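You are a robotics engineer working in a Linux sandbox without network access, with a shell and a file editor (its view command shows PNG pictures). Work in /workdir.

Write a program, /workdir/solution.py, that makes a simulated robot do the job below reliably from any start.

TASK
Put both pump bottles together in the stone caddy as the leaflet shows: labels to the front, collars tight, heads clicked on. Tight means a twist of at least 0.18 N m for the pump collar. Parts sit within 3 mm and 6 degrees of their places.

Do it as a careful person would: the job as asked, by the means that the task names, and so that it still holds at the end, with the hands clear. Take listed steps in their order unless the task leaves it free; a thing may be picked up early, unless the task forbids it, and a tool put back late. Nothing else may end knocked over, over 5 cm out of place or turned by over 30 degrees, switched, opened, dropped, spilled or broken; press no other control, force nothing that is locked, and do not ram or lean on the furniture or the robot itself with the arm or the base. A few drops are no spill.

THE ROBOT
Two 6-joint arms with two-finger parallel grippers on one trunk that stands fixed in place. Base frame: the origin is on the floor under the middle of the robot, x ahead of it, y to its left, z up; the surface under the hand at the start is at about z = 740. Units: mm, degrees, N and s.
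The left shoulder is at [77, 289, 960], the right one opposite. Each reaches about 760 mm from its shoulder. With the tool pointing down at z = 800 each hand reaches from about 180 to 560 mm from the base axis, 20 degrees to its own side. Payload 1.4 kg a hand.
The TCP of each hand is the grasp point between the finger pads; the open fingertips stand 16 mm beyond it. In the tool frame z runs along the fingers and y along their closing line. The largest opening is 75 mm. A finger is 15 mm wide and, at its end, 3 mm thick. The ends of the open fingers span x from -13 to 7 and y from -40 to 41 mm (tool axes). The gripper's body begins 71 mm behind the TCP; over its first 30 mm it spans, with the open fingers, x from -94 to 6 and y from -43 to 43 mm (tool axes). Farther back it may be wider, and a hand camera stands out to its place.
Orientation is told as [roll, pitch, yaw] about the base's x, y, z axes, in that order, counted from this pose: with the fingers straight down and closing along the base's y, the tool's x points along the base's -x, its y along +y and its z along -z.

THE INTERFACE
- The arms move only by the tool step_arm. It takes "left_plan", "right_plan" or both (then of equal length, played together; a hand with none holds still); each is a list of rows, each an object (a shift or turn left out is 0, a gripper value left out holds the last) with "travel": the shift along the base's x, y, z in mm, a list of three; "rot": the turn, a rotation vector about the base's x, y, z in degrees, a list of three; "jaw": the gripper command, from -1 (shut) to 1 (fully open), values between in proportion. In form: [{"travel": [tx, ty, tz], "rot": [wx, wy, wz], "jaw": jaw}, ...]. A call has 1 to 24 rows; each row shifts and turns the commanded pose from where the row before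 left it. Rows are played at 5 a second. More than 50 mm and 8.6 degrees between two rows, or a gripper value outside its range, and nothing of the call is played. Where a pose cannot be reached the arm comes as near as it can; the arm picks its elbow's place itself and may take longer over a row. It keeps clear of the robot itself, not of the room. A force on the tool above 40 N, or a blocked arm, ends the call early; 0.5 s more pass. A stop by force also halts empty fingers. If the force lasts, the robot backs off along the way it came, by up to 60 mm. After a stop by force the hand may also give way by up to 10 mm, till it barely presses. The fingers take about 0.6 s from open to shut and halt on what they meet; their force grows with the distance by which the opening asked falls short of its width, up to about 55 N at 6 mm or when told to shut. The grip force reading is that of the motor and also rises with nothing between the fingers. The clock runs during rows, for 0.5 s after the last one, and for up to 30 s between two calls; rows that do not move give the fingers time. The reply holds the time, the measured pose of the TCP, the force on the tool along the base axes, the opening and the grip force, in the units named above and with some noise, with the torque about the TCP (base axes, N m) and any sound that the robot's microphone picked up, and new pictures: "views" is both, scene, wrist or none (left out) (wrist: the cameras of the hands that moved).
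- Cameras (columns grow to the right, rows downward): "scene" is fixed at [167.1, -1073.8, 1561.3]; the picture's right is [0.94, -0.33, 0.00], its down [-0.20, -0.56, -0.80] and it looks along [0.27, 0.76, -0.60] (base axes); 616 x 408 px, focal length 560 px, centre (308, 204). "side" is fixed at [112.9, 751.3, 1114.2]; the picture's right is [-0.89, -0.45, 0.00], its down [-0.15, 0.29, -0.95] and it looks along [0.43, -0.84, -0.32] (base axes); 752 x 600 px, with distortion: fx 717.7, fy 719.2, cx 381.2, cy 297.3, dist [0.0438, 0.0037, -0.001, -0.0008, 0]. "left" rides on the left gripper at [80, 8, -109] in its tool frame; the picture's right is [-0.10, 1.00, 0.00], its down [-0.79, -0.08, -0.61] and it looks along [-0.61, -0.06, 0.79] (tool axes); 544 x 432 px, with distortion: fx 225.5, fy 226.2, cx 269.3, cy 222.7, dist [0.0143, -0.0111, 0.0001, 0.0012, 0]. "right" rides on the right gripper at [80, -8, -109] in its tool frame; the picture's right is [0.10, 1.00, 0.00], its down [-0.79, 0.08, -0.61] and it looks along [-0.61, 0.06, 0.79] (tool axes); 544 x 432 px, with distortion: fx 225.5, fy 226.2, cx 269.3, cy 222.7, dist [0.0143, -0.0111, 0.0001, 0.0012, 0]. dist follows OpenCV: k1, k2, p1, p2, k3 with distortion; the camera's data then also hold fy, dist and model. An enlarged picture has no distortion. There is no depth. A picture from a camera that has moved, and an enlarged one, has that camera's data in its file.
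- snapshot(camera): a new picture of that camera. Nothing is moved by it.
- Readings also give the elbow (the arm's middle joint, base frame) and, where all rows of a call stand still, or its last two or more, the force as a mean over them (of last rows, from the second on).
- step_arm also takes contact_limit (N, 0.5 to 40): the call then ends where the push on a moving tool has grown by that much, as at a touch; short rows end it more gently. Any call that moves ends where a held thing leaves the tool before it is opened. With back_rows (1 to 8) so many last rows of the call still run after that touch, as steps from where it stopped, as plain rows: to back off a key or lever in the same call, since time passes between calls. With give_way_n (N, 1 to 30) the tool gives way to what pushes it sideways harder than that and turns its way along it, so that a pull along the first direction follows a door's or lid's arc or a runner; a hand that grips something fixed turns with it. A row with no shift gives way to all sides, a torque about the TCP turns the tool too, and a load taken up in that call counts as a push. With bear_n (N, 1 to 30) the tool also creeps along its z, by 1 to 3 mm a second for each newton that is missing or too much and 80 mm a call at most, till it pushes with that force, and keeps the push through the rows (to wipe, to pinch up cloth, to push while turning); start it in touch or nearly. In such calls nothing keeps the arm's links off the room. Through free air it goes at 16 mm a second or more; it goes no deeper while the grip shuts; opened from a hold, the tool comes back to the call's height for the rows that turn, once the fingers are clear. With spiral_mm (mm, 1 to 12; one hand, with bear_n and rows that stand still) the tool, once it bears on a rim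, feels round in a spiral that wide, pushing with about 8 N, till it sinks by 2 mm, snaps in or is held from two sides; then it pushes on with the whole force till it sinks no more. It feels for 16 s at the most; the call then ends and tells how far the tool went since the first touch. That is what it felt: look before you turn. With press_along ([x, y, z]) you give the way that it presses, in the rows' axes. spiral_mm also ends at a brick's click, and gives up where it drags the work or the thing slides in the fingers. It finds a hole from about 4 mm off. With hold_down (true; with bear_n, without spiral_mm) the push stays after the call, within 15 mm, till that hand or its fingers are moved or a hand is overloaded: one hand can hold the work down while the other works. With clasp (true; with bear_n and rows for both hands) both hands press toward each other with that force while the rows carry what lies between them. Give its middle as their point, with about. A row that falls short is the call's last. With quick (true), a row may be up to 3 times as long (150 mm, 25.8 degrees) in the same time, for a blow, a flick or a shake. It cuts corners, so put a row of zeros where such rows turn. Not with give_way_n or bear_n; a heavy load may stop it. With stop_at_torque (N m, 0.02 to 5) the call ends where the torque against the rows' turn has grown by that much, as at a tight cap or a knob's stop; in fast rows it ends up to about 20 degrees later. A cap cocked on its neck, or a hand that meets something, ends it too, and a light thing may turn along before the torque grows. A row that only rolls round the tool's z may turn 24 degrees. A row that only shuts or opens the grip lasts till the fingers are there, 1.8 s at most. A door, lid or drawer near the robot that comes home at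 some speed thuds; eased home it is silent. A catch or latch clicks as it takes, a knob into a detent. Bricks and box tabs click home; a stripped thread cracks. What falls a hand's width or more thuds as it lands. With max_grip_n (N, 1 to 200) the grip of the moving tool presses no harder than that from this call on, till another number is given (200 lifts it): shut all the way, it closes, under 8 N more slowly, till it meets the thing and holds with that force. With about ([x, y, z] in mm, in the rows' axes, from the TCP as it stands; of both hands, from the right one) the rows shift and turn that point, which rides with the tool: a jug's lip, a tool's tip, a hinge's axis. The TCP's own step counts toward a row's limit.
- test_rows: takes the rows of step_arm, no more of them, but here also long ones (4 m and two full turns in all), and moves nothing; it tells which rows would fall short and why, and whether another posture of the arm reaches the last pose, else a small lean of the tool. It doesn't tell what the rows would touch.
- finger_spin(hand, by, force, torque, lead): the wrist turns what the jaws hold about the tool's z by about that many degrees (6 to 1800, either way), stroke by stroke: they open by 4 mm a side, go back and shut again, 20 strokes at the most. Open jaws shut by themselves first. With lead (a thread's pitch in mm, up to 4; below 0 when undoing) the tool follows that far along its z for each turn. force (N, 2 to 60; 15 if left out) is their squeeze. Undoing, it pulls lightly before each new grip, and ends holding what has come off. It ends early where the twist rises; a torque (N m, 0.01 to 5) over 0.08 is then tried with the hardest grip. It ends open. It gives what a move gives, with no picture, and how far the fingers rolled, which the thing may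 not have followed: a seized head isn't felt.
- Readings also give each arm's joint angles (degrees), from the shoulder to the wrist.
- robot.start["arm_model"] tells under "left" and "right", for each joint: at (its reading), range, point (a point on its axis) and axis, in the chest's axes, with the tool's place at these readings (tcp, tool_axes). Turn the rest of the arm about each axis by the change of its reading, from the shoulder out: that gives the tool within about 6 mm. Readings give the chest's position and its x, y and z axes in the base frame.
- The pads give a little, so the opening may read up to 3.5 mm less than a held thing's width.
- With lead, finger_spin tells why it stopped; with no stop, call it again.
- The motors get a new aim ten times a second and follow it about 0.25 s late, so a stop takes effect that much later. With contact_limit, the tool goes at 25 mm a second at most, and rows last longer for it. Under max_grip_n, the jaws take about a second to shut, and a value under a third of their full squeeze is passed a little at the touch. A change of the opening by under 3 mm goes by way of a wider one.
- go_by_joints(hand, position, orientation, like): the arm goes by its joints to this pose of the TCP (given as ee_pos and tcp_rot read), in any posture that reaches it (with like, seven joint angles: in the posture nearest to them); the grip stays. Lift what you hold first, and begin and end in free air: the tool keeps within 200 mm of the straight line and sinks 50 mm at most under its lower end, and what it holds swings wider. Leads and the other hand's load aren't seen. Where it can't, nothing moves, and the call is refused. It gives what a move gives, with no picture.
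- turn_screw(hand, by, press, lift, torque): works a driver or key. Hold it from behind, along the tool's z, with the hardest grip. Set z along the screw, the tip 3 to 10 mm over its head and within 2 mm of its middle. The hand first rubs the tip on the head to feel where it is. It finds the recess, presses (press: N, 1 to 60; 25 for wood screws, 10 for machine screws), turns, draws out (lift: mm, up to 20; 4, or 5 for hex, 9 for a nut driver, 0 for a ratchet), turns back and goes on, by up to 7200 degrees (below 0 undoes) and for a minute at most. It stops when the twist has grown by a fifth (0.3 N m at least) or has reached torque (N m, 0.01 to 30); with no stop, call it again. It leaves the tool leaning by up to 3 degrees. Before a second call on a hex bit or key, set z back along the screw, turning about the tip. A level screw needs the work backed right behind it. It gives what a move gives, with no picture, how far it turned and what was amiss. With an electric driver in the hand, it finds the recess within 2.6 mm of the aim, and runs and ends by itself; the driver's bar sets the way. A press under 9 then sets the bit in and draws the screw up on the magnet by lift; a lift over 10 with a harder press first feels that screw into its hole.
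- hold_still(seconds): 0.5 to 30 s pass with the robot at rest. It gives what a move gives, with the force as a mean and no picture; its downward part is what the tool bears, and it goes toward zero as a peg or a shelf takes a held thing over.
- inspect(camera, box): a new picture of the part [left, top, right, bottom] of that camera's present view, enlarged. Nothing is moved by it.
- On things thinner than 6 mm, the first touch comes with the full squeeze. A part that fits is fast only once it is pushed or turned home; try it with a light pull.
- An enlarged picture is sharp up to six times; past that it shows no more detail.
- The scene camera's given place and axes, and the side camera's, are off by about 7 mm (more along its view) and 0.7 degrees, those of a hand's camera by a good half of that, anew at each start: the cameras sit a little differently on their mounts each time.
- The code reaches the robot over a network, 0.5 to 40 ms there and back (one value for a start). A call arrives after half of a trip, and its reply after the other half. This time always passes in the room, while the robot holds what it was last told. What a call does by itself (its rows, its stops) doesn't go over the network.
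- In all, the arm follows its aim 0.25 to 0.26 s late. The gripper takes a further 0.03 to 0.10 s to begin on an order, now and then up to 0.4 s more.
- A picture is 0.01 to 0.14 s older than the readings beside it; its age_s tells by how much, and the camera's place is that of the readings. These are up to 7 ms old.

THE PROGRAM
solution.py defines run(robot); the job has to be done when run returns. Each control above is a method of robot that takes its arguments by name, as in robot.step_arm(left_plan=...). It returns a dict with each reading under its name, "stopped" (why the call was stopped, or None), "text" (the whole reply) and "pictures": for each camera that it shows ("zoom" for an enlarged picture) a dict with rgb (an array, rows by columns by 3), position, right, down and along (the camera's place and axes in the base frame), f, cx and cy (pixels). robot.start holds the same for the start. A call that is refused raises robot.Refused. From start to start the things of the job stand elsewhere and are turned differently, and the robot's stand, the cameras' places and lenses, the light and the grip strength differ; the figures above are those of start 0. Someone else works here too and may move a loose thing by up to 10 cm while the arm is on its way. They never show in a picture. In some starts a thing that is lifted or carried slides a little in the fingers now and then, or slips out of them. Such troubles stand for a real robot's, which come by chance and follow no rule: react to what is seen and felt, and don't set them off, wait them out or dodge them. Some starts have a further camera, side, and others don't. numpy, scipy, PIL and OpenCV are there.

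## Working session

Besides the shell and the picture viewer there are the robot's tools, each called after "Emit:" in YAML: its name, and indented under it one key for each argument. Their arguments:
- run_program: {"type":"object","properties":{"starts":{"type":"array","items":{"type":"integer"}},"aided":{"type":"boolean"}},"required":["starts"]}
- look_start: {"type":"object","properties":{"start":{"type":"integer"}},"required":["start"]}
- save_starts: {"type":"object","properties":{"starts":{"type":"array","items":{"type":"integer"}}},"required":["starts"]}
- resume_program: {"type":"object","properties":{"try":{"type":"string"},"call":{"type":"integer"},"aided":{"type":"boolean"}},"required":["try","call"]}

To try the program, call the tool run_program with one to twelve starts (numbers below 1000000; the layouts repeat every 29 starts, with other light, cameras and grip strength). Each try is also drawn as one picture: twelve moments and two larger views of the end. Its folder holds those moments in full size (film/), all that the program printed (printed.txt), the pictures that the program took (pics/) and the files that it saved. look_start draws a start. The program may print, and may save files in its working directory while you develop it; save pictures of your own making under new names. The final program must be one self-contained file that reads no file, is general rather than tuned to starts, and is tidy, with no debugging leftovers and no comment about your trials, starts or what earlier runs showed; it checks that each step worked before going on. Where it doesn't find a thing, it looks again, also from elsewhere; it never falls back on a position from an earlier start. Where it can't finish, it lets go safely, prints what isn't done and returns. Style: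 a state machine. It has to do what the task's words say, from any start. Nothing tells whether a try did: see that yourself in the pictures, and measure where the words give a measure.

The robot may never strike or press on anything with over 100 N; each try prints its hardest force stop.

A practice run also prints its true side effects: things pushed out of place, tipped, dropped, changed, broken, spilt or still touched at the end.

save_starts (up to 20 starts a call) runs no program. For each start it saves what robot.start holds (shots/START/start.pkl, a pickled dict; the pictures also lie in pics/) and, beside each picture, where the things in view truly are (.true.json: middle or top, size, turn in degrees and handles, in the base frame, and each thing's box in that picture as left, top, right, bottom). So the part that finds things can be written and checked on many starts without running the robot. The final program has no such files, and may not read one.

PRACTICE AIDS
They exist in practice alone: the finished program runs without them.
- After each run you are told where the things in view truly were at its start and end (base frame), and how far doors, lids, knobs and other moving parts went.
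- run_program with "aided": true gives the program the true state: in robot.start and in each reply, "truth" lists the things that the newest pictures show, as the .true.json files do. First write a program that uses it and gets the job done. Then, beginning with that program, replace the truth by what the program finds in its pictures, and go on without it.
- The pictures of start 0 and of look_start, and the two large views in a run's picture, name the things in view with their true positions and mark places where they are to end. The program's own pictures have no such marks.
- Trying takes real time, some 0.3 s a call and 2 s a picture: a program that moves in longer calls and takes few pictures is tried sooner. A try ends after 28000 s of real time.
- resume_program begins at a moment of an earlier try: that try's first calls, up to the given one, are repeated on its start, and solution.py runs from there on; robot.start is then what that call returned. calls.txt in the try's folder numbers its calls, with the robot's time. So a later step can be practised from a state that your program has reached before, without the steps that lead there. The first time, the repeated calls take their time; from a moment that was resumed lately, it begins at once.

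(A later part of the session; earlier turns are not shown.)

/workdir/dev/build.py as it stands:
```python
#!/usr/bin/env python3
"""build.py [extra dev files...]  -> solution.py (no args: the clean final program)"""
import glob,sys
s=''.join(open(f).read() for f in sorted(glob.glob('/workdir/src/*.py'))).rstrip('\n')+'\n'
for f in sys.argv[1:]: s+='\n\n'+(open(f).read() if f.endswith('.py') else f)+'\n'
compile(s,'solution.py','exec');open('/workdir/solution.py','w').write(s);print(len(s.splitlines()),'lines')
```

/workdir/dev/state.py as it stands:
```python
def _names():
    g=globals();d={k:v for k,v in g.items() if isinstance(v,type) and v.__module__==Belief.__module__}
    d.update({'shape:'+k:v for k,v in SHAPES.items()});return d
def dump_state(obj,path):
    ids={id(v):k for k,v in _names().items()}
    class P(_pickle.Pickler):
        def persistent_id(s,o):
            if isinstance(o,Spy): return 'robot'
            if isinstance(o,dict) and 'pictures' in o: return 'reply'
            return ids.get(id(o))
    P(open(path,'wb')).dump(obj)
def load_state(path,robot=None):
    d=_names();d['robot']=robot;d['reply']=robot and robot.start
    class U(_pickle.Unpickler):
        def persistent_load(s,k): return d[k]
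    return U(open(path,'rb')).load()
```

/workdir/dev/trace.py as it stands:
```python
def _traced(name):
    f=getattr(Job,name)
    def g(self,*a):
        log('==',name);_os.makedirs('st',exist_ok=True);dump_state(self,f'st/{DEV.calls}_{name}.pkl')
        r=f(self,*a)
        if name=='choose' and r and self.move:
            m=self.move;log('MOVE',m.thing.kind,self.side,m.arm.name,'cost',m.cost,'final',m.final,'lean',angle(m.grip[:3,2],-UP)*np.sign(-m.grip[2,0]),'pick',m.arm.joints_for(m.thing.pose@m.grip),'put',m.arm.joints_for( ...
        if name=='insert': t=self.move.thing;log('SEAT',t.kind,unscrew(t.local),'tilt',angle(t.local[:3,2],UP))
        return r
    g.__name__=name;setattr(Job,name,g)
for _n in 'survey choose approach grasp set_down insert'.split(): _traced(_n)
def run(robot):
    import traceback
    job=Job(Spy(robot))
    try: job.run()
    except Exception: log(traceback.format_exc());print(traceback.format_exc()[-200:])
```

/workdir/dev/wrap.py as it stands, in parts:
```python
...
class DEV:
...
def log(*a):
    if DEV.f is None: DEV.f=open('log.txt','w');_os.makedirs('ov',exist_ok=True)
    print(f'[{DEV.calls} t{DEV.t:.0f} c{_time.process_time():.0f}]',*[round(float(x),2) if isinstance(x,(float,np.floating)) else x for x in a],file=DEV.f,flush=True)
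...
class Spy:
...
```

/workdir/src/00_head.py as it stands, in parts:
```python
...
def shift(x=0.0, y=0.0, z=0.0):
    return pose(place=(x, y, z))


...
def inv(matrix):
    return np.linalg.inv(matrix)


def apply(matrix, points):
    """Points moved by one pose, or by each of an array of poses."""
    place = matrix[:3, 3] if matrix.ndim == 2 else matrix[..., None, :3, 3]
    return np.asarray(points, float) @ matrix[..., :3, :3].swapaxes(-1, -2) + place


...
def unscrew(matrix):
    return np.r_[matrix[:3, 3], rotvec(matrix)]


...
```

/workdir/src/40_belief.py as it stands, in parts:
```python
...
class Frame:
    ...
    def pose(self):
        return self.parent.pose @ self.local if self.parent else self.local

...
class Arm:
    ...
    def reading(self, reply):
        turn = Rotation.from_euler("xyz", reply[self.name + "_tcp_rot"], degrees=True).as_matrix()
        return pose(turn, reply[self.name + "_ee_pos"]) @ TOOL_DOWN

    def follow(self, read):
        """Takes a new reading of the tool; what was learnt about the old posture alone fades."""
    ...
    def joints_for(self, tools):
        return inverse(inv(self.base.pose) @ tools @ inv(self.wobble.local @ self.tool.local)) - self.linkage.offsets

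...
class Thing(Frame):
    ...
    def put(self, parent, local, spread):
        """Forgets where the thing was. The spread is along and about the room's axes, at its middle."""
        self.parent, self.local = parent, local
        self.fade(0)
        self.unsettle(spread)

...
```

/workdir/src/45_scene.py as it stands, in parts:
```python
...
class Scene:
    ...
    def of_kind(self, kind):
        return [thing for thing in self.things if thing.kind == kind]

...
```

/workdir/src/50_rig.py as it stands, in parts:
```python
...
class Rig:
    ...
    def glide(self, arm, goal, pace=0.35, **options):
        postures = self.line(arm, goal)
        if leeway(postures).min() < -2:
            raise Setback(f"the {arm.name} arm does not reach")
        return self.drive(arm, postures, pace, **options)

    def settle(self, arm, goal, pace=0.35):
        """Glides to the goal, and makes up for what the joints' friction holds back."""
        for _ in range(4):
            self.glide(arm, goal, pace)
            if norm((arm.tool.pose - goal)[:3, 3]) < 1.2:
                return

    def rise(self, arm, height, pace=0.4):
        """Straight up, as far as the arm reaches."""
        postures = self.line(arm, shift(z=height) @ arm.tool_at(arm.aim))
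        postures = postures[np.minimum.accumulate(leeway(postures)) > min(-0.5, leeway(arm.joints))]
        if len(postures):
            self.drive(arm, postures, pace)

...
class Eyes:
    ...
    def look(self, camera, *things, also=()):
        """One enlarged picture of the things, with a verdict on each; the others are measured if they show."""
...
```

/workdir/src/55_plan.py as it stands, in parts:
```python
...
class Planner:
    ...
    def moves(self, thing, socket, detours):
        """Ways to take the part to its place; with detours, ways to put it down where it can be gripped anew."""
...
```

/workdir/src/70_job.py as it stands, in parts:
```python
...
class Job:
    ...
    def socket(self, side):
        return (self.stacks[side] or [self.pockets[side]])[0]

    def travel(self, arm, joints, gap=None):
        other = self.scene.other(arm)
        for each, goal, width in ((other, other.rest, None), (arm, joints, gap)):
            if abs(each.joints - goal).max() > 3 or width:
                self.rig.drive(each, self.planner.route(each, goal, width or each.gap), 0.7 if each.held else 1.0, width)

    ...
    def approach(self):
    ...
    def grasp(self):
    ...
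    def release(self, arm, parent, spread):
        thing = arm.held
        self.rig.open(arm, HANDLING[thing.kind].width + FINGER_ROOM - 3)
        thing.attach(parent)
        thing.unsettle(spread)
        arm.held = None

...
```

```bash
cd /workdir && ls runs | tail -2; W=420 dev/L 014_start9
```

```text
013_start9
014_start9
[0 t0 c1] (22, 'right', np.float64(15.0), 22, 18)
[0 t0 c1] (22, 'right', np.float64(7.5), 22, 17)
[0 t0 c1] (20, 'right', np.float64(22.5), 21, 19)
[0 t0 c1] (18, 'right', np.float64(37.5), 20, 21)
[0 t0 c1] (18, 'right', np.float64(30.0), 20, 20)
[0 t0 c1] (17, 'right', np.float64(45.0), 19, 22)
[0 t0 c1] (16, 'right', np.float64(60.0), 19, 24)
[0 t0 c1] (16, 'right', np.float64(52.5), 19, 23)
[0 t0 c1] (14, 'right', np.float64(67.5), 18, 25)
[0 t0 c1] (13, 'right', np.float64(75.0), 18, 26)
[0 t0 c1] (8, 'right', np.float64(0.0), 22, 16)
[0 t0 c1] (7, 'left', np.float64(60.0), 9, 24)
[0 t0 c1] (5, 'right', np.float64(82.5), 17, 27)
[0 t0 c1] (5, 'left', np.float64(90.0), 10, 28)
[0 t0 c1] (5, 'left', np.float64(82.5), 10, 27)
[0 t0 c1] (5, 'left', np.float64(75.0), 10, 26)
[0 t0 c1] (5, 'left', np.float64(67.5), 9, 25)
[0 t0 c1] (5, 'left', np.float64(52.5), 7, 23)
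[0 t0 c1] (4, 'right', np.float64(-7.5), 4, 15)
[0 t0 c1] (4, 'right', np.float64(-15.0), 3, 14)
[0 t0 c1] (3, 'right', np.float64(-22.5), 2, 13)
[0 t0 c1] (3, 'right', np.float64(-30.0), 2, 12)
[0 t0 c1] (2, 'right', np.float64(-37.5), 1, 11)
[0 t0 c1] (2, 'right', np.float64(-45.0), 1, 10)
[0 t0 c1] (2, 'right', np.float64(-52.5), 1, 9)
[0 t0 c1] (2, 'right', np.float64(-60.0), 1, 8)
[1 t242 c1] right 18 rows [ -4.8 -106.9 -1.4] -> [ 510.6 -189.3 910.5] F [8.9 2.1 0.4] T [-0.01, 0.02, -0.01] gap 55.1 0.0 
[2 t243 c1] right 4 rows [ -0.4 0.3 -40.1] -> [ 511. -189.1 872.1] F [2.2 0.5 2.2] T [-0.01, 0.03, 0.0] gap 55.1 0.1 
[3 t243 c1] fit 1 right collar m0.98 s0.58 x1 step [ 0.1 -1.4 -0. -0.1 0.1 0.1] scale 6.1
[3 t243 c1] collar at [ 509.9 -188.2 865.7] tilt 0.6 yaw -33.7 TRUE d=[-0.1 -0.2 1.7] tilt 0 yaw -34.0
[3 t243 c1] H 101.57
[4 t244 c1] right 1 rows [-0.9 -0.5 -0.1] -> [ 510.8 -189.1 872. ] F [0.9 0.7 0.4] T [-0.03, 0.04, 0.02] gap 55.1 0.0 
[5 t245 c1] right 1 rows [-0.6 -0.1 -0.4] -> [ 509.4 -189.8 870.1] F [ 5.2 1.1 -0.1] T [-0.08, 0.01, -0.04] gap 55.1 0.0 
[6 t246 c1] right 1 rows [0 0 0] {'max_grip_n': 30} -> [ 509.5 -188.3 871.3] F [-3.3 0.3 -0.2] T [0.02, -0.03, 0.0] gap 41.3 26.4 
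[7 t248 c1] right 6 rows [-0.9 0.6 -0.3] {'stop_at_torque': 0.4} -> [ 510. -188.9 870.4] F [ 3.3 -0.2 2.4] T [0.0, -0.04, 0.02] gap 41.3 26.3 
[7 t248 c1] turn 30 [{'name': 'pump collar', 'centre': [511.0, -188.0, 864.0], 'size': [42.0, 42.0, 30.0], 'yaw': -63.0, 'tilt': 0, 'foot_top_z': [849.0, 879.0]}, {'name': 'pump collar', 'centre': [517.0, -84.0, 864.0], 'size': [42.0, 42.0, 30.0], 'yaw': -115.0, 'tilt': 0, 'foot_top_z': [850.0, 879.0]}]
[8 t250 c1] right 6 rows [-0.4 0.8 0.2] {'stop_at_torque': 0.4} -> [ 509.3 -188.1 870.5] F [3. 0.4 1.7] T [-0.01, -0.02, 0.06] gap 41.3 26.8 
[8 t250 c1] turn 60 [{'name': 'pump collar', 'centre': [510.0, -189.0, 864.0], 'size': [42.0, 42.0, 30.0], 'yaw': -94.0, 'tilt': 0, 'foot_top_z': [849.0, 879.0]}, {'name': 'pump collar', 'centre': [517.0, -84.0, 864.0], 'size': [42.0, 42.0, 30.0], 'yaw': -115.0, 'tilt': 0, 'foot_top_z': [850.0, 879.0]}]
[9 t252 c1] right 6 rows [-0. 0.8 0.1] {'stop_at_torque': 0.4} -> [ 509.1 -186.7 870.7] F [-6.2 -0.4 -0.8] T [0.01, -0.1, 0.05] gap 41.3 26.3 
[9 t252 c1] turn 90 [{'name': 'pump collar', 'centre': [510.0, -189.0, 864.0], 'size': [42.0, 42.0, 30.0], 'yaw': -124.0, 'tilt': 0, 'foot_top_z': [849.0, 879.0]}, {'name': 'pump collar', 'centre': [517.0, -84.0, 864.0], 'size': [42.0, 42.0, 30.0], 'yaw': -115.0, 'tilt': 0, 'foot_top_z': [850.0, 879.0]}]
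[10 t254 c1] right 6 rows [0.4 0.8 0. ] {'stop_at_torque': 0.4} -> [ 509.9 -187.1 870.5] F [-2.3 -1.3 0.5] T [-0.05, 0.02, 0.08] gap 41.3 26.8 
[10 t254 c1] turn 120 [{'name': 'pump collar', 'centre': [510.0, -189.0, 864.0], 'size': [42.0, 42.0, 30.0], 'yaw': -154.0, 'tilt': 0, 'foot_top_z': [849.0, 879.0]}, {'name': 'pump collar', 'centre': [517.0, -84.0, 864.0], 'size': [42.0, 42.0, 30.0], 'yaw': -115.0, 'tilt': 0, 'foot_top_z': [850.0, 879.0]}]
[11 t255 c1] right 6 rows [ 0.7 0.5 -0.1] {'stop_at_torque': 0.4} -> [ 510.1 -185.7 870.5] F [-7.2 -2.9 -0.7] T [0.02, -0.04, 0.04] gap 41.3 26.3 
[11 t255 c1] turn 150 [{'name': 'pump collar', 'centre': [510.0, -189.0, 864.0], 'size': [42.0, 42.0, 30.0], 'yaw': 176.0, 'tilt': 0, 'foot_top_z': [849.0, 879.0]}, {'name': 'pump collar', 'centre': [517.0, -84.0, 864.0], 'size': [42.0, 42.0, 30.0], 'yaw': -115.0, 'tilt': 0, 'foot_top_z': [850.0, 879.0]}]
[12 t257 c1] right 6 rows [ 0.9 0.1 -0.2] {'stop_at_torque': 0.4} -> [ 510.7 -185.6 869.8] F [-5. -2.2 0.4] T [-0.01, -0.05, 0.06] gap 41.3 26.6 
[12 t257 c1] turn 180 [{'name': 'pump collar', 'centre': [510.0, -188.0, 864.0], 'size': [42.0, 42.0, 30.0], 'yaw': 146.0, 'tilt': 0, 'foot_top_z': [849.0, 878.0]}, {'name': 'pump collar', 'centre': [517.0, -84.0, 864.0], 'size': [42.0, 42.0, 30.0], 'yaw': -115.0, 'tilt': 0, 'foot_top_z': [850.0, 879.0]}]
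[13 t259 c1] right 6 rows [ 0.8 -0.3 -0.3] {'stop_at_torque': 0.4} -> [ 511.1 -187.1 869.7] F [-5.1 -1.6 1.1] T [0.0, -0.04, 0.08] gap 41.3 26.1 
[13 t259 c1] turn 210 [{'name': 'pump collar', 'centre': [510.0, -188.0, 864.0], 'size': [42.0, 42.0, 30.0], 'yaw': 116.0, 'tilt': 0, 'foot_top_z': [849.0, 879.0]}, {'name': 'pump collar', 'centre': [517.0, -84.0, 864.0], 'size': [42.0, 42.0, 30.0], 'yaw': -115.0, 'tilt': 0, 'foot_top_z': [850.0, 879.0]}]
[14 t260 c1] right 3 rows [ 0.2 -0.2 -0.1] {'stop_at_torque': 0.4} -> [ 510.7 -187.5 869.4] F [-7.2 -3.4 0.4] T [-0.05, -0.04, 0.05] gap 41.3 26.8 
[14 t260 c1] turn 240 [{'name': 'pump collar', 'centre': [510.0, -188.0, 864.0], 'size': [42.0, 42.0, 30.0], 'yaw': 106.0, 'tilt': 0, 'foot_top_z': [849.0, 879.0]}, {'name': 'pump collar', 'centre': [517.0, -84.0, 864.0], 'size': [42.0, 42.0, 30.0], 'yaw': -115.0, 'tilt': 0, 'foot_top_z': [850.0, 879.0]}]
[15 t260 c1] [('stone caddy', [514.0, -137.0, 756.0], -94.0, 0), ('pump barrel', [510.0, -188.0, 816.0], 174.0, 0), ('pump spring', [511.0, -187.0, 844.0], -26.0, 0), ('dish soap bottle', [510.0, -188.0, 803.0], -96.0, 0), ('pump piston', [510.0, -188.0, 881.0], 5.0, 0), ('pump collar', [510.0, -188.0, 864.0], 106.0, 0)]
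[16 t261 c1] right 1 rows [0 0 0] -> [ 510.7 -186.7 869.8] F [5.8 1.6 1.6] T [-0.03, -0.02, 0.0] gap 55.3 0.1 
[17 t266 c1] right 24 rows [-2.2 -2.5 1.2] -> [ 507.6 -190. 872. ] F [-3.7 -1.7 -1.3] T [-0.02, -0.05, -0.07] gap 55.3 0.0 
[18 t268 c1] right 4 rows [ 0.7 -0.3 -0.2] -> [ 509. -189.3 871.8] F [-7.7 -1.2 -1.2] T [0.02, -0.02, -0.06] gap 55.3 0.1 
[19 t268 c1] right 1 rows [ 0.2 0.1 -0.3] -> [ 509.3 -188.9 871.6] F [-4.4 -1.2 -0.2] T [-0.02, 0.01, -0.02] gap 55.3 0.1 
[20 t268 c1] fit 2 right collar m0.92 s0.55 x1 step [ 1.2 -0.8 -1. 0. -0.1 -0.2] scale 6.0
[20 t268 c1] collar at [ 510.1 -189. 864.6] tilt 0.5 yaw -33.8 TRUE d=[0.1 0. 1.6] tilt 0 yaw 106.0
[20 t268 c1] H 100.52
[21 t269 c1] right 1 rows [ 0.2 -0.6 -1.3] -> [ 508.9 -189.2 870.9] F [0.5 0.7 0.8] T [-0.01, 0.04, -0.01] gap 55.3 0.1 
[22 t270 c1] right 1 rows [ 0.3 -0.2 -0.4] -> [ 508.9 -189.3 870.9] F [-0.3 1. 0.2] T [0.02, 0.0, -0.02] gap 55.3 0.1 
[23 t271 c1] right 1 rows [ 0.3 -0.1 -0.4] -> [ 508.9 -190.2 868.4] F [2.6 0.5 0.4] T [0.0, 0.05, 0.0] gap 55.3 0.1 
[24 t271 c1] right 1 rows [0.3 0.2 0.6] -> [ 510.2 -189.7 870. ] F [-2.1 -1.1 -1.2] T [0.04, 0.0, 0.0] gap 55.3 0.0 
[25 t273 c1] right 1 rows [0 0 0] {'max_grip_n': 30} -> [ 510.1 -190. 869.5] F [-1.6 -0.2 0. ] T [-0.04, 0.01, 0.02] gap 41.6 26.0 
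[26 t274 c1] right 6 rows [-1.2 0.4 -0.7] {'stop_at_torque': 0.4} -> [ 509.5 -189.5 869.4] F [6.4 0.3 1.4] T [-0.02, 0.03, 0.05] gap 41.6 26.0 
[26 t274 c1] turn 30 [{'name': 'pump collar', 'centre': [510.0, -189.0, 863.0], 'size': [42.0, 42.0, 30.0], 'yaw': 77.0, 'tilt': 0, 'foot_top_z': [848.0, 878.0]}, {'name': 'pump collar', 'centre': [517.0, -84.0, 864.0], 'size': [42.0, 42.0, 30.0], 'yaw': -115.0, 'tilt': 0, 'foot_top_z': [850.0, 879.0]}]
[27 t276 c1] right 6 rows [-0.6 0.9 0.3] {'stop_at_torque': 0.4} -> [ 508.8 -188.7 869.4] F [1.3 0.4 1.2] T [0.03, 0.0, 0.06] gap 41.6 26.1 
[27 t276 c1] turn 60 [{'name': 'pump collar', 'centre': [511.0, -189.0, 863.0], 'size': [42.0, 42.0, 30.0], 'yaw': 47.0, 'tilt': 0, 'foot_top_z': [848.0, 878.0]}, {'name': 'pump collar', 'centre': [517.0, -84.0, 864.0], 'size': [42.0, 42.0, 30.0], 'yaw': -115.0, 'tilt': 0, 'foot_top_z': [850.0, 879.0]}]
[28 t278 c1] right 6 rows [-0.1 0.9 0.2] {'stop_at_torque': 0.4} -> [ 508.4 -187.8 869.8] F [6.7 1.6 2.5] T [0.01, 0.06, 0.11] gap 41.6 25.5 
[28 t278 c1] turn 90 [{'name': 'pump collar', 'centre': [510.0, -189.0, 863.0], 'size': [42.0, 42.0, 30.0], 'yaw': 17.0, 'tilt': 0, 'foot_top_z': [848.0, 878.0]}, {'name': 'pump collar', 'centre': [517.0, -84.0, 864.0], 'size': [42.0, 42.0, 30.0], 'yaw': -115.0, 'tilt': 0, 'foot_top_z': [850.0, 879.0]}]
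[29 t280 c1] right 6 rows [0.4 0.9 0. ] {'stop_at_torque': 0.4} -> [ 508.4 -186.1 869.1] F [0.5 0.3 1.5] T [0.04, -0.01, 0.04] gap 41.6 25.9 
[29 t280 c1] turn 120 [{'name': 'pump collar', 'centre': [510.0, -189.0, 863.0], 'size': [42.0, 42.0, 30.0], 'yaw': -13.0, 'tilt': 0, 'foot_top_z': [848.0, 877.0]}, {'name': 'pump collar', 'centre': [517.0, -84.0, 864.0], 'size': [42.0, 42.0, 30.0], 'yaw': -115.0, 'tilt': 0, 'foot_top_z': [850.0, 879.0]}]
[30 t281 c1] right 6 rows [ 0.8 0.6 -0.1] {'stop_at_torque': 0.4} -> [ 509.9 -186.6 869.2] F [-4. -1. 0.7] T [0.0, 0.0, 0.05] gap 41.6 26.1 
[30 t281 c1] turn 150 [{'name': 'pump collar', 'centre': [511.0, -189.0, 863.0], 'size': [42.0, 42.0, 30.0], 'yaw': -43.0, 'tilt': 0, 'foot_top_z': [848.0, 877.0]}, {'name': 'pump collar', 'centre': [517.0, -84.0, 864.0], 'size': [42.0, 42.0, 30.0], 'yaw': -115.0, 'tilt': 0, 'foot_top_z': [850.0, 879.0]}]
[31 t283 c1] right 6 rows [ 0.9 0.2 -0.2] {'stop_at_torque': 0.4} -> [ 510.5 -186.1 868.7] F [-3.4 -1.1 0.6] T [0.0, -0.01, 0.05] gap 41.6 25.5 
[31 t283 c1] turn 180 [{'name': 'pump collar', 'centre': [510.0, -189.0, 862.0], 'size': [42.0, 42.0, 30.0], 'yaw': -73.0, 'tilt': 0, 'foot_top_z': [848.0, 877.0]}, {'name': 'pump collar', 'centre': [517.0, -84.0, 864.0], 'size': [42.0, 42.0, 30.0], 'yaw': -115.0, 'tilt': 0, 'foot_top_z': [850.0, 879.0]}]
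[32 t285 c1] right 6 rows [ 0.8 -0.4 -0.3] {'stop_at_torque': 0.4} -> [ 511.8 -186.7 868.9] F [6.7 1.4 1.1] T [-0.03, -0.01, -0.02] gap 41.6 25.6 
[32 t285 c1] turn 210 [{'name': 'pump collar', 'centre': [511.0, -189.0, 862.0], 'size': [42.0, 42.0, 30.0], 'yaw': -103.0, 'tilt': 0, 'foot_top_z': [847.0, 877.0]}, {'name': 'pump collar', 'centre': [517.0, -84.0, 864.0], 'size': [42.0, 42.0, 30.0], 'yaw': -115.0, 'tilt': 0, 'foot_top_z': [850.0, 879.0]}]
[33 t286 c1] right 3 rows [ 0.2 -0.2 -0.1] {'stop_at_torque': 0.4} -> [ 511.1 -186.8 868.3] F [-3.2 -1.5 -0.5] T [-0.02, -0.01, 0.04] gap 41.6 26.6 
[33 t286 c1] turn 240 [{'name': 'pump collar', 'centre': [510.0, -189.0, 862.0], 'size': [42.0, 42.0, 30.0], 'yaw': -113.0, 'tilt': 0, 'foot_top_z': [847.0, 877.0]}, {'name': 'pump collar', 'centre': [517.0, -84.0, 864.0], 'size': [42.0, 42.0, 30.0], 'yaw': -115.0, 'tilt': 0, 'foot_top_z': [850.0, 879.0]}]
[34 t286 c1] [('stone caddy', [514.0, -137.0, 756.0], -94.0, 0), ('pump barrel', [510.0, -189.0, 815.0], 174.0, 0), ('pump spring', [511.0, -187.0, 843.0], -26.0, 0), ('dish soap bottle', [510.0, -189.0, 802.0], -96.0, 0), ('pump piston', [510.0, -188.0, 880.0], 5.0, 0), ('pump collar', [510.0, -189.0, 862.0], -113.0, 0)]
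[35 t287 c1] right 1 rows [0 0 0] -> [ 510.6 -186.6 867.9] F [ 3.1 1.2 -0.3] T [0.0, -0.02, 0.02] gap 55.3 0.1 
[36 t292 c1] right 24 rows [-2.3 -2.6 1.2] -> [ 508.9 -189.9 869.8] F [-6.8 -1.1 -1.5] T [-0.03, -0.04, -0.03] gap 55.3 0.1 
[37 t294 c1] right 4 rows [ 0.8 -0.3 -0.2] -> [ 508.7 -189.7 869.3] F [-5.3 -0.8 -1.3] T [0.03, 0.0, -0.04] gap 55.3 0.0 
[38 t294 c1] right 1 rows [0.4 0.2 0.3] -> [ 509.4 -190.1 869.7] F [-4.6 0. -0.1] T [0.0, 0.0, -0.04] gap 55.3 0.1 
[39 t294 c1] fit 3 right collar m0.97 s0.54 x1 step [ 1.1 -1.2 -0.9 -0.1 -0. -0.1] scale 6.0
[39 t294 c1] collar at [ 510.2 -190. 863.6] tilt 0.6 yaw -33.9 TRUE d=[ 0.2 -1. 1.6] tilt 0 yaw -113.0
[39 t294 c1] H 99.52
[40 t295 c1] right 1 rows [ 0.1 -0.1 -0.9] -> [ 509.5 -190.1 869.8] F [-3.7 0.1 -0.2] T [0.04, -0.04, -0.04] gap 55.3 0.0 
[41 t297 c1] right 1 rows [0 0 0] {'max_grip_n': 30} -> [ 510. -191.2 868.4] F [-0.5 -0.8 0.5] T [0.0, 0.04, 0.0] gap 40.7 26.7 
[42 t298 c1] right 6 rows [-1. 0.6 -1.1] {'stop_at_torque': 0.4} -> [ 509.6 -189.4 868. ] F [3.6 0.9 4.1] T [0.04, -0.04, 0.06] gap 40.7 26.3 
[42 t298 c1] turn 30 [{'name': 'pump collar', 'centre': [511.0, -188.0, 862.0], 'size': [42.0, 42.0, 30.0], 'yaw': -142.0, 'tilt': 0, 'foot_top_z': [847.0, 877.0]}, {'name': 'pump collar', 'centre': [517.0, -84.0, 864.0], 'size': [42.0, 42.0, 30.0], 'yaw': -115.0, 'tilt': 0, 'foot_top_z': [850.0, 879.0]}]
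[43 t300 c1] right 6 rows [-0.6 0.9 0.3] {'stop_at_torque': 0.4} -> [ 508.7 -187.5 868.3] F [5.2 0.5 4. ] T [0.06, 0.05, 0.07] gap 40.7 26.0 
[43 t300 c1] turn 60 [{'name': 'pump collar', 'centre': [510.0, -189.0, 862.0], 'size': [42.0, 42.0, 30.0], 'yaw': -173.0, 'tilt': 0, 'foot_top_z': [847.0, 876.0]}, {'name': 'pump collar', 'centre': [517.0, -84.0, 864.0], 'size': [42.0, 42.0, 30.0], 'yaw': -115.0, 'tilt': 0, 'foot_top_z': [850.0, 879.0]}]
[44 t302 c1] right 6 rows [-0.1 1. 0.2] {'stop_at_torque': 0.4} -> [ 509.1 -187. 868.4] F [-0.3 -0.3 1.2] T [0.02, -0.02, 0.09] gap 40.7 25.9 
[44 t302 c1] turn 90 [{'name': 'pump collar', 'centre': [511.0, -189.0, 862.0], 'size': [42.0, 42.0, 30.0], 'yaw': 158.0, 'tilt': 0, 'foot_top_z': [847.0, 877.0]}, {'name': 'pump collar', 'centre': [517.0, -84.0, 864.0], 'size': [42.0, 42.0, 30.0], 'yaw': -115.0, 'tilt': 0, 'foot_top_z': [850.0, 879.0]}]
[45 t304 c1] right 6 rows [0.4 0.9 0. ] {'stop_at_torque': 0.4} -> [ 509.6 -186.6 868.2] F [-0.8 -0.2 2.6] T [-0.04, -0.03, 0.06] gap 40.7 26.0 
[45 t304 c1] turn 120 [{'name': 'pump collar', 'centre': [511.0, -189.0, 862.0], 'size': [42.0, 42.0, 30.0], 'yaw': 128.0, 'tilt': 0, 'foot_top_z': [847.0, 877.0]}, {'name': 'pump collar', 'centre': [517.0, -84.0, 864.0], 'size': [42.0, 42.0, 30.0], 'yaw': -115.0, 'tilt': 0, 'foot_top_z': [850.0, 879.0]}]
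[46 t305 c1] right 6 rows [ 0.8 0.6 -0.1] {'stop_at_torque': 0.4} -> [ 510.5 -186.4 868. ] F [-3.5 -1.4 -0.6] T [-0.01, -0.02, 0.07] gap 40.7 26.8 
[46 t305 c1] turn 150 [{'name': 'pump collar', 'centre': [511.0, -189.0, 861.0], 'size': [42.0, 42.0, 30.0], 'yaw': 98.0, 'tilt': 0, 'foot_top_z': [846.0, 876.0]}, {'name': 'pump collar', 'centre': [517.0, -84.0, 864.0], 'size': [42.0, 42.0, 30.0], 'yaw': -115.0, 'tilt': 0, 'foot_top_z': [850.0, 879.0]}]
[47 t307 c1] right 6 rows [ 0.9 0.2 -0.2] {'stop_at_torque': 0.4} -> [ 511.1 -185.6 867.9] F [3.5 1.1 1.8] T [-0.04, -0.01, 0.04] gap 40.7 26.5 
[47 t307 c1] turn 180 [{'name': 'pump collar', 'centre': [511.0, -189.0, 861.0], 'size': [42.0, 42.0, 30.0], 'yaw': 68.0, 'tilt': 0, 'foot_top_z': [846.0, 876.0]}, {'name': 'pump collar', 'centre': [517.0, -84.0, 864.0], 'size': [42.0, 42.0, 30.0], 'yaw': -115.0, 'tilt': 0, 'foot_top_z': [850.0, 879.0]}]
[48 t309 c1] right 6 rows [ 0.9 -0.4 -0.3] {'stop_at_torque': 0.4} -> [ 511.8 -187. 867.3] F [-5.5 -0.6 0. ] T [-0.02, -0.03, 0.07] gap 40.7 26.4 
[48 t309 c1] turn 210 [{'name': 'pump collar', 'centre': [511.0, -189.0, 861.0], 'size': [42.0, 42.0, 30.0], 'yaw': 38.0, 'tilt': 0, 'foot_top_z': [846.0, 876.0]}, {'name': 'pump collar', 'centre': [517.0, -84.0, 864.0], 'size': [42.0, 42.0, 30.0], 'yaw': -115.0, 'tilt': 0, 'foot_top_z': [850.0, 879.0]}]
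[49 t310 c1] right 3 rows [ 0.2 -0.2 -0.1] {'stop_at_torque': 0.4} -> [ 511.7 -187.4 867.4] F [-4.6 -0.6 0.8] T [-0.05, -0.01, 0.06] gap 40.7 26.7 
[49 t310 c1] turn 240 [{'name': 'pump collar', 'centre': [511.0, -189.0, 861.0], 'size': [42.0, 42.0, 30.0], 'yaw': 28.0, 'tilt': 0, 'foot_top_z': [846.0, 876.0]}, {'name': 'pump collar', 'centre': [517.0, -84.0, 864.0], 'size': [42.0, 42.0, 30.0], 'yaw': -115.0, 'tilt': 0, 'foot_top_z': [850.0, 879.0]}]
[50 t310 c1] [('stone caddy', [514.0, -137.0, 756.0], -94.0, 0), ('pump barrel', [510.0, -189.0, 815.0], 174.0, 0), ('pump spring', [511.0, -187.0, 843.0], -26.0, 0), ('dish soap bottle', [510.0, -189.0, 802.0], -96.0, 0), ('pump piston', [511.0, -188.0, 880.0], 5.0, 0), ('pump collar', [511.0, -189.0, 861.0], 28.0, 0)]
[51 t311 c1] right 1 rows [0 0 0] -> [ 512.5 -186.2 868.4] F [ 0.9 0.3 -0.3] T [0.0, 0.0, 0.04] gap 54.7 0.0 
[52 t316 c1] right 24 rows [-2.3 -2.7 1.2] -> [ 509.6 -190.5 869.7] F [3.5 1.1 0.4] T [0.0, 0.0, -0.08] gap 54.7 0.0 
[53 t318 c1] right 4 rows [ 0.8 -0.3 -0.2] -> [ 510.6 -189.1 868.9] F [-1.8 0.4 0.4] T [0.05, 0.0, -0.05] gap 54.7 0.0 
[54 t318 c1] right 1 rows [-0.4 -0.1 0.1] -> [ 508.9 -189.5 868.1] F [4.1 2. 0.3] T [0.01, 0.02, 0.0] gap 54.7 0.0 
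[55 t318 c1] fit 4 right collar m0.99 s0.54 x0 step [-0.1 0.3 -0.7 0.3 0.1 -0. ] scale 6.1
[55 t318 c1] collar at [ 510.2 -189.9 862.9] tilt 0.4 yaw -33.9 TRUE d=[ 0.2 -0.9 1.9] tilt 0 yaw 28.0
[55 t318 c1] H 98.86
[56 t319 c1] right 1 rows [ 0.3 0.1 -0.3] -> [ 508.9 -189.5 868. ] F [3.8 0.5 0.1] T [0.05, 0.01, -0.02] gap 54.7 0.0 
[57 t321 c1] right 1 rows [0 0 0] {'max_grip_n': 30} -> [ 509.1 -189.4 868.6] F [-4.1 -1.3 0.1] T [0.02, -0.02, 0.01] gap 40.8 26.9 
[58 t322 c1] right 6 rows [-0.5 0.4 -0.6] {'stop_at_torque': 0.4} -> [ 510.1 -188.9 867.9] F [-0.8 -1.2 0. ] T [0.02, -0.01, 0.12] gap 40.8 26.8 
[58 t322 c1] turn 30 [{'name': 'pump collar', 'centre': [511.0, -189.0, 861.0], 'size': [42.0, 42.0, 30.0], 'yaw': -2.0, 'tilt': 0, 'foot_top_z': [846.0, 876.0]}, {'name': 'pump collar', 'centre': [517.0, -84.0, 864.0], 'size': [42.0, 42.0, 30.0], 'yaw': -115.0, 'tilt': 0, 'foot_top_z': [850.0, 879.0]}]
[59 t324 c1] right 6 rows [-0.6 0.7 0.3] {'stop_at_torque': 0.4} -> [ 509.4 -188.4 867.8] F [1.4 0.3 2.1] T [-0.01, -0.04, 0.05] gap 40.8 27.0 
[59 t324 c1] turn 60 [{'name': 'pump collar', 'centre': [510.0, -189.0, 860.0], 'size': [42.0, 42.0, 30.0], 'yaw': -32.0, 'tilt': 0, 'foot_top_z': [846.0, 875.0]}, {'name': 'pump collar', 'centre': [517.0, -84.0, 864.0], 'size': [42.0, 42.0, 30.0], 'yaw': -115.0, 'tilt': 0, 'foot_top_z': [850.0, 879.0]}]
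[60 t326 c1] right 6 rows [-0.1 0.8 0.2] {'stop_at_torque': 0.4} -> [ 509.5 -187.1 868. ] F [5.2 1.7 2.1] T [0.01, 0.03, 0.08] gap 40.8 26.7 
[60 t326 c1] turn 90 [{'name': 'pump collar', 'centre': [510.0, -189.0, 860.0], 'size': [42.0, 42.0, 30.0], 'yaw': -62.0, 'tilt': 0, 'foot_top_z': [846.0, 875.0]}, {'name': 'pump collar', 'centre': [517.0, -84.0, 864.0], 'size': [42.0, 42.0, 30.0], 'yaw': -115.0, 'tilt': 0, 'foot_top_z': [850.0, 879.0]}]
[61 t328 c1] right 6 rows [0.3 0.8 0. ] {'stop_at_torque': 0.4} -> [ 510.4 -186.1 867.5] F [ 0.8 -0.9 0.9] T [0.04, -0.03, 0.08] gap 40.8 26.5 
[61 t328 c1] turn 120 [{'name': 'pump collar', 'centre': [511.0, -189.0, 860.0], 'size': [42.0, 42.0, 30.0], 'yaw': -92.0, 'tilt': 0, 'foot_top_z': [845.0, 875.0]}, {'name': 'pump collar', 'centre': [517.0, -84.0, 864.0], 'size': [42.0, 42.0, 30.0], 'yaw': -115.0, 'tilt': 0, 'foot_top_z': [850.0, 879.0]}]
[62 t329 c1] right 6 rows [ 0.7 0.6 -0.1] {'stop_at_torque': 0.4} -> [ 511.1 -186.6 867.6] F [3.8 0.2 1.2] T [0.01, -0.06, 0.03] gap 40.8 26.8 
[62 t329 c1] turn 150 [{'name': 'pump collar', 'centre': [511.0, -189.0, 860.0], 'size': [42.0, 42.0, 30.0], 'yaw': -122.0, 'tilt': 0, 'foot_top_z': [845.0, 875.0]}, {'name': 'pump collar', 'centre': [517.0, -84.0, 864.0], 'size': [42.0, 42.0, 30.0], 'yaw': -115.0, 'tilt': 0, 'foot_top_z': [850.0, 879.0]}]
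[63 t331 c1] right 6 rows [ 0.9 0.2 -0.2] {'stop_at_torque': 0.4} -> [ 511.9 -185.9 867.7] F [ 7.9 1.6 -0.2] T [0.07, 0.03, 0.02] gap 40.8 27.3 
[63 t331 c1] turn 180 [{'name': 'pump collar', 'centre': [511.0, -189.0, 860.0], 'size': [42.0, 42.0, 30.0], 'yaw': -152.0, 'tilt': 0, 'foot_top_z': [845.0, 875.0]}, {'name': 'pump collar', 'centre': [517.0, -84.0, 864.0], 'size': [42.0, 42.0, 30.0], 'yaw': -115.0, 'tilt': 0, 'foot_top_z': [850.0, 879.0]}]
[64 t333 c1] right 6 rows [ 0.9 -0.4 -0.3] {'stop_at_torque': 0.4} -> [ 512. -186.1 866.9] F [-0.1 -0.7 0.7] T [-0.04, 0.01, 0.1] gap 40.8 26.8 
[64 t333 c1] turn 210 [{'name': 'pump collar', 'centre': [511.0, -189.0, 860.0], 'size': [42.0, 42.0, 30.0], 'yaw': 178.0, 'tilt': 1, 'foot_top_z': [845.0, 875.0]}, {'name': 'pump collar', 'centre': [517.0, -84.0, 864.0], 'size': [42.0, 42.0, 30.0], 'yaw': -115.0, 'tilt': 0, 'foot_top_z': [850.0, 879.0]}]
[65 t334 c1] right 3 rows [ 0.2 -0.2 -0.1] {'stop_at_torque': 0.4} -> [ 511.8 -187. 866.6] F [4.7 1.5 1. ] T [-0.01, -0.03, 0.07] gap 40.8 27.2 
[65 t334 c1] turn 240 [{'name': 'pump collar', 'centre': [511.0, -188.0, 860.0], 'size': [42.0, 42.0, 30.0], 'yaw': 168.0, 'tilt': 0, 'foot_top_z': [845.0, 875.0]}, {'name': 'pump collar', 'centre': [517.0, -84.0, 864.0], 'size': [42.0, 42.0, 30.0], 'yaw': -115.0, 'tilt': 0, 'foot_top_z': [850.0, 879.0]}]
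[66 t334 c1] [('stone caddy', [514.0, -137.0, 756.0], -94.0, 0), ('pump barrel', [511.0, -188.0, 815.0], 174.0, 0), ('pump spring', [511.0, -187.0, 843.0], -26.0, 0), ('dish soap bottle', [511.0, -189.0, 802.0], -96.0, 0), ('pump piston', [511.0, -188.0, 880.0], 6.0, 0), ('pump collar', [511.0, -188.0, 860.0], 168.0, 0)]
[67 t335 c1] right 1 rows [0 0 0] -> [ 511.8 -186.6 866.9] F [3.6 1.5 0.5] T [0.0, -0.03, 0.01] gap 54.6 0.0 
[68 t340 c1] right 24 rows [-2.3 -2.6 1.2] -> [ 510.3 -189.6 869.6] F [-5.3 -1.1 -0.2] T [-0.01, -0.01, -0.05] gap 54.6 0.1 
[69 t342 c1] right 4 rows [ 0.8 -0.3 -0.2] -> [ 511.3 -188.9 869.2] F [-5. 0. -0.8] T [-0.01, 0.01, -0.06] gap 54.6 0.0 
[70 t342 c1] right 1 rows [-0.7 -0.2 -0.3] -> [ 511.3 -189.3 868.9] F [3.1 0.7 0.6] T [-0.01, 0.0, -0.02] gap 54.6 0.0 
[71 t342 c1] fit 5 right collar m0.95 s0.53 x1 step [ 0.7 -0.2 -1.7 -0.1 0. -0.1] scale 6.1
[71 t342 c1] collar at [ 510.5 -190.2 861.3] tilt 0.5 yaw -34.0 TRUE d=[ 0.5 -1.2 1.3] tilt 0 yaw 168.0
[71 t342 c1] H 97.26
[72 t343 c1] right 1 rows [-0.6 -0.2 -1.9] -> [ 509.5 -189.6 865.9] F [4.4 0.6 0.4] T [0.01, 0.03, -0.01] gap 54.6 0.0 
[73 t345 c1] right 1 rows [0 0 0] {'max_grip_n': 30} -> [ 509.5 -189.5 866. ] F [-6.9 -1.4 -0.1] T [-0.04, -0.03, -0.01] gap 41.0 27.3 
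[74 t346 c1] right 6 rows [-0.9 0.4 -0.4] {'stop_at_torque': 0.4} -> [ 508.8 -189.1 866.7] F [4.5 0.8 1. ] T [0.02, 0.08, 0.06] gap 41.0 27.1 
[74 t346 c1] turn 30 [{'name': 'pump collar', 'centre': [510.0, -189.0, 860.0], 'size': [42.0, 42.0, 30.0], 'yaw': 139.0, 'tilt': 0, 'foot_top_z': [845.0, 875.0]}, {'name': 'pump collar', 'centre': [517.0, -84.0, 864.0], 'size': [42.0, 42.0, 30.0], 'yaw': -115.0, 'tilt': 0, 'foot_top_z': [850.0, 879.0]}]
[75 t348 c1] right 6 rows [-0.6 0.8 0.3] {'stop_at_torque': 0.4} -> [ 508.8 -188.2 866.7] F [-6.2 -2.3 -0.1] T [0.05, -0.06, 0.09] gap 41.0 26.9 
[75 t348 c1] turn 60 [{'name': 'pump collar', 'centre': [510.0, -189.0, 860.0], 'size': [42.0, 42.0, 30.0], 'yaw': 109.0, 'tilt': 0, 'foot_top_z': [845.0, 874.0]}, {'name': 'pump collar', 'centre': [517.0, -84.0, 864.0], 'size': [42.0, 42.0, 30.0], 'yaw': -115.0, 'tilt': 0, 'foot_top_z': [850.0, 879.0]}]
[76 t350 c1] right 6 rows [-0.1 0.9 0.2] {'stop_at_torque': 0.4} -> [ 509.5 -187.4 866.6] F [-2.2 -0.5 -0.1] T [-0.03, -0.05, 0.05] gap 41.0 26.8 
[76 t350 c1] turn 90 [{'name': 'pump collar', 'centre': [510.0, -188.0, 859.0], 'size': [42.0, 42.0, 30.0], 'yaw': 79.0, 'tilt': 0, 'foot_top_z': [844.0, 874.0]}, {'name': 'pump collar', 'centre': [517.0, -84.0, 864.0], 'size': [42.0, 42.0, 30.0], 'yaw': -115.0, 'tilt': 0, 'foot_top_z': [850.0, 879.0]}]
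[77 t352 c1] right 6 rows [0.4 0.9 0. ] {'stop_at_torque': 0.4} -> [ 509.4 -185.7 866.4] F [2.3 0. 0.5] T [0.03, -0.02, 0.05] gap 41.0 26.8 
[77 t352 c1] turn 120 [{'name': 'pump collar', 'centre': [510.0, -188.0, 859.0], 'size': [42.0, 42.0, 30.0], 'yaw': 49.0, 'tilt': 0, 'foot_top_z': [844.0, 874.0]}, {'name': 'pump collar', 'centre': [517.0, -84.0, 864.0], 'size': [42.0, 42.0, 30.0], 'yaw': -115.0, 'tilt': 0, 'foot_top_z': [850.0, 879.0]}]
[78 t354 c1] right 6 rows [ 0.8 0.6 -0.1] {'stop_at_torque': 0.4} -> [ 510.5 -186.2 866.6] F [ 0.5 0.2 -0.1] T [0.0, -0.04, 0.05] gap 41.0 27.0 
[78 t354 c1] turn 150 [{'name': 'pump collar', 'centre': [511.0, -188.0, 859.0], 'size': [42.0, 42.0, 30.0], 'yaw': 19.0, 'tilt': 0, 'foot_top_z': [845.0, 874.0]}, {'name': 'pump collar', 'centre': [517.0, -84.0, 864.0], 'size': [42.0, 42.0, 30.0], 'yaw': -115.0, 'tilt': 0, 'foot_top_z': [850.0, 879.0]}]
[79 t355 c1] right 6 rows [ 0.9 0.2 -0.2] {'stop_at_torque': 0.4} -> [ 511.1 -186.4 865.8] F [-7. -2.9 0.1] T [-0.02, -0.08, 0.07] gap 41.0 26.9 
[79 t355 c1] turn 180 [{'name': 'pump collar', 'centre': [510.0, -189.0, 859.0], 'size': [42.0, 42.0, 30.0], 'yaw': -11.0, 'tilt': 0, 'foot_top_z': [844.0, 874.0]}, {'name': 'pump collar', 'centre': [517.0, -84.0, 864.0], 'size': [42.0, 42.0, 30.0], 'yaw': -115.0, 'tilt': 0, 'foot_top_z': [850.0, 879.0]}]
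[80 t357 c1] right 6 rows [ 0.9 -0.4 -0.3] {'stop_at_torque': 0.4} -> [ 511.7 -187.8 865.4] F [-4.7 -1.3 -0.3] T [-0.01, -0.1, 0.19] gap 41.0 26.7 
[80 t357 c1] turn 210 [{'name': 'pump collar', 'centre': [511.0, -189.0, 859.0], 'size': [42.0, 42.0, 30.0], 'yaw': -40.0, 'tilt': 0, 'foot_top_z': [844.0, 874.0]}, {'name': 'pump collar', 'centre': [517.0, -84.0, 864.0], 'size': [42.0, 42.0, 30.0], 'yaw': -115.0, 'tilt': 0, 'foot_top_z': [850.0, 879.0]}]
[81 t358 c1] right 3 rows [ 0.2 -0.2 -0.1] {'stop_at_torque': 0.4} -> [ 511.6 -187.9 865.2] F [-6.2 -2.2 0.7] T [0.02, -0.08, 0.42] gap 41.0 27.4 
[81 t358 c1] turn 240 [{'name': 'pump collar', 'centre': [511.0, -188.0, 859.0], 'size': [42.0, 42.0, 30.0], 'yaw': -49.0, 'tilt': 0, 'foot_top_z': [844.0, 874.0]}, {'name': 'pump collar', 'centre': [517.0, -84.0, 864.0], 'size': [42.0, 42.0, 30.0], 'yaw': -115.0, 'tilt': 0, 'foot_top_z': [850.0, 879.0]}]
[82 t358 c1] [('stone caddy', [514.0, -137.0, 756.0], -94.0, 0), ('pump barrel', [511.0, -188.0, 815.0], 174.0, 0), ('pump spring', [511.0, -187.0, 843.0], -27.0, 0), ('dish soap bottle', [511.0, -189.0, 802.0], -96.0, 0), ('pump piston', [511.0, -188.0, 880.0], 5.0, 0), ('pump collar', [511.0, -188.0, 859.0], -49.0, 0)]
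[83 t359 c1] right 1 rows [0 0 0] -> [ 511.5 -187.3 864.6] F [ 2.7 0.7 -0.6] T [-0.04, -0.02, 0.03] gap 55.3 0.0 
[84 t365 c1] right 24 rows [-2.3 -2.7 1.2] -> [ 509.4 -189.7 867.2] F [4.1 1.4 0.9] T [-0.05, -0.03, -0.05] gap 55.3 0.1 
[85 t366 c1] right 4 rows [ 0.8 -0.3 -0.2] -> [ 509.6 -190.5 867. ] F [3.3 1.1 0.8] T [-0.04, 0.03, -0.04] gap 55.3 0.0 
[86 t367 c1] right 1 rows [ 0. 0.5 -0.1] -> [ 508.9 -190.2 866.5] F [3.2 1. 1.1] T [-0.02, 0.01, -0.02] gap 55.3 0.0 
[87 t367 c1] fit 6 right collar m0.98 s0.51 x0 step [ 0.1 0.1 -0.8 -0.1 0.1 0. ] scale 6.0
[87 t367 c1] collar at [ 510.7 -190.2 860.6] tilt 0.6 yaw -34.0 TRUE d=[ 0.7 -1.2 2.6] tilt 0 yaw -48.0
[87 t367 c1] H 96.47
[88 t368 c1] right 1 rows [ 0.3 0.4 -0.7] -> [ 508.8 -190.3 866.3] F [2.6 0.8 0.5] T [0.02, 0.01, 0.01] gap 55.3 0.1 
[89 t368 c1] right 1 rows [ 0.3 0.4 -0.1] -> [ 508.8 -190.3 866.3] F [ 2.2 0.7 -0.1] T [0.0, -0.03, -0.02] gap 55.3 0.1 
[90 t369 c1] right 1 rows [ 0.3 0.4 -0.1] -> [ 509.7 -189.2 866.6] F [-8.1 -0.9 -0.6] T [0.02, -0.03, 0.04] gap 55.3 0.1 
[91 t370 c2] right 1 rows [0 0 0] {'max_grip_n': 30} -> [ 509.4 -189.5 866.2] F [2.5 0.9 1.1] T [0.02, 0.0, 0.0] gap 41.0 27.9 
[92 t372 c2] right 6 rows [-0.9 0.3 -1. ] {'stop_at_torque': 0.4} -> [ 509.3 -189.2 865.9] F [-5.8 -1.5 0.2] T [0.0, 0.0, -0.04] gap 40.7 26.8 STOP stopped in row 3 (right hand): the torque grew by the amount asked; the commanded pose is now the measured one | stopped in row 3 (right hand): the torque grew by the amount asked; the commanded pose is now the measured one
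[92 t372 c2] turn 30 [{'name': 'pump collar', 'centre': [510.0, -188.0, 859.0], 'size': [42.0, 42.0, 30.0], 'yaw': -49.0, 'tilt': 0, 'foot_top_z': [844.0, 873.0]}, {'name': 'pump collar', 'centre': [517.0, -84.0, 864.0], 'size': [42.0, 42.0, 30.0], 'yaw': -115.0, 'tilt': 0, 'foot_top_z': [850.0, 879.0]}]
[93 t372 c2] [('stone caddy', [514.0, -137.0, 756.0], -94.0, 0), ('pump barrel', [510.0, -188.0, 815.0], 176.0, 0), ('pump spring', [511.0, -187.0, 843.0], -25.0, 0), ('dish soap bottle', [510.0, -188.0, 802.0], -94.0, 0), ('pump piston', [511.0, -188.0, 880.0], 7.0, 0), ('pump collar', [510.0, -188.0, 859.0], -49.0, 0)]
[94 t373 c2] right 1 rows [0 0 0] -> [ 509.8 -189.2 865.5] F [1.6 1. 0.2] T [-0.02, -0.01, 0.07] gap 54.8 0.1 
[95 t374 c2] right 4 rows [-0. -0.2 40. ] -> [ 510.8 -189.1 904.5] F [-4.7 -0.9 -0.9] T [-0.01, -0.03, 0.0] gap 54.8 0.1 
[96 t374 c2] fit 7 right collar m0.93 s0.35 x0 step [ 0. 0.2 0. -0. 0.1 0. ] scale 6.7
[96 t374 c2] collar at [ 510.8 -190.1 860.6] tilt 0.6 yaw -33.9 TRUE d=[-0.2 -2.1 2.6] tilt 0 yaw -49.0
[96 t374 c2] H 96.51
```

```bash
cd /workdir && tail -3 runs/014_start9/calls.txt | cut -c1-200; cat >> dev/state.py <<'EOF'
def resume(path,robot):
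    job=load_state('/workdir/runs/'+path,Spy(robot))
    if 'left_ee_pos' in robot.start:
        for a in job.scene.arms: a.follow(a.reading(robot.start));a.aim=a.joints;a.gap=robot.start[a.name+'_finger_gap']
    return job
def truths(*words):
    return ' '.join(f"{t['name'].split()[-1]} {[int(v) for v in t['centre']]} z{[int(v) for v in t.get('foot_top_z',[])]} y{t['yaw']:.0f} t{t.get('tilt')};" for t in DEV.last.get('truth',[]) if any(w in t['name'] for w in words) and (t['centre'][2]>780 or 'caddy' in t['name']))
EOF
cat > exp/e6.py <<'EOF'
def run(robot):
    import traceback
    job=resume('013_start9/st/264_choose.pkl',robot);rig=job.rig
    try:
        side='green';socket=job.socket(side);stack=job.stacks[side]
        stack[4].put(socket,shift(z=96),(.3,.3,.3,.3,.3,0))
        job.side=side;job.move=min([m for t in job.scene.of_kind('head') for m in job.planner.moves(t,socket.pose,False)],key=lambda m:m.cost)
        m=job.move;log(m.cost,m.arm.name,m.arm.joints_for(m.thing.pose@m.grip),m.arm.joints_for(m.goal@m.grip))
        job.approach();job.grasp()
        arm,thing=m.arm,m.thing;host=stack[3]
        def at(h):
            o=apply(inv(socket.pose)@host.pose,[0,0,48]);return socket.pose@shift(*o[:2],h)@inv(thing.local)
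        job.travel(arm,arm.joints_for(at(175)))
        job.eyes.look(arm.camera,host,thing)
        rig.glide(arm,at(163))
        for c in [arm.camera]+job.scene.fixed_cameras: job.eyes.look(c,host,thing)
        rig.settle(arm,at(159))
        for h in range(156,124,-2):
            st=rig.glide(arm,at(h),0.06,touching=True)
            log('H',h,'is',(inv(socket.pose)@thing.pose)[:3,3],truths('head','piston'))
            if st: break
        job.eyes.look(arm.camera,thing)
        for c in job.scene.fixed_cameras: job.eyes.look(c,thing)
        job.release(arm,socket,(1,1,5,1,1,2))
        rig.rise(arm,40)
        for c in [arm.camera]+job.scene.fixed_cameras: job.eyes.look(c,thing)
        log('H',unscrew(thing.local),truths('head','piston'))
    except Exception: log(traceback.format_exc())
EOF
python dev/build.py dev/wrap.py dev/state.py dev/aid.py dev/trace.py exp/e6.py
```

```text
358 372.8 s step_arm
359 374.1 s step_arm
360 374.2 s inspect
1450 lines
```

Emit:
resume_program:
  try: "014_start9"
  call: 359
  aided: true

```text
start 9: the program ran to its end; ended at 374 s after 0 calls; force stops 0; side effects: none; picture: runs/015_start9/film.png
truly, at the start (base frame, mm): stone caddy middle [514.0, -137.0, 756.0], turned -94.0 degrees; hand wash bottle middle [650.0, 68.0, 794.0], turned -49.0 degrees; pump barrel middle [505.0, -426.0, 752.0], turned -121.0 degrees; pump spring middle [363.0, -125.0, 753.0], turned 5.0 degrees; pump piston middle [628.0, -188.0, 764.0], turned -141.0 degrees; dish soap bottle middle [555.0, 156.0, 794.0], turned -70.0 degrees; pump barrel middle [369.0, -391.0, 751.0], turned 18.0 degrees; pump spring middle [599.0, -109.0, 753.0], turned -177.0 degrees; pump piston middle [412.0, -158.0, 764.0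], turned -42.0 degrees; pump collar middle [401.0, 7.0, 755.0], turned -54.0 degrees; pump head middle [474.0, 189.0, 752.0], turned -157.0 degrees; pump collar middle [440.0, 105.0, 755.0], turned -50.0 degrees; pump head middle [579.0, 287.0, 752.0], turned -84.0 degrees; pump stand middle [622.0, -365.0, 778.0], turned -90.0 degrees
truly, at the end (base frame, mm): stone caddy middle [514.0, -137.0, 756.0], turned -94.0 degrees; hand wash bottle middle [517.0, -84.0, 802.0], turned -94.0 degrees; pump piston middle [517.0, -84.0, 880.0], turned 165.0 degrees; dish soap bottle middle [511.0, -188.0, 802.0], turned -94.0 degrees; pump piston middle [511.0, -188.0, 880.0], turned 7.0 degrees; pump collar middle [511.0, -188.0, 858.0], turned -49.0 degrees; pump head middle [474.0, 189.0, 752.0], turned -157.0 degrees; pump collar middle [517.0, -84.0, 864.0], turned -115.0 degrees; pump head middle [579.0, 287.0, 752.0], turned -84.0 degrees; pump stand middle [622.0, -365.0, 778.0], turned -90.0 degrees; leaflet middle [830.0, -130.0, 873.0], turned -95.0 degrees
```

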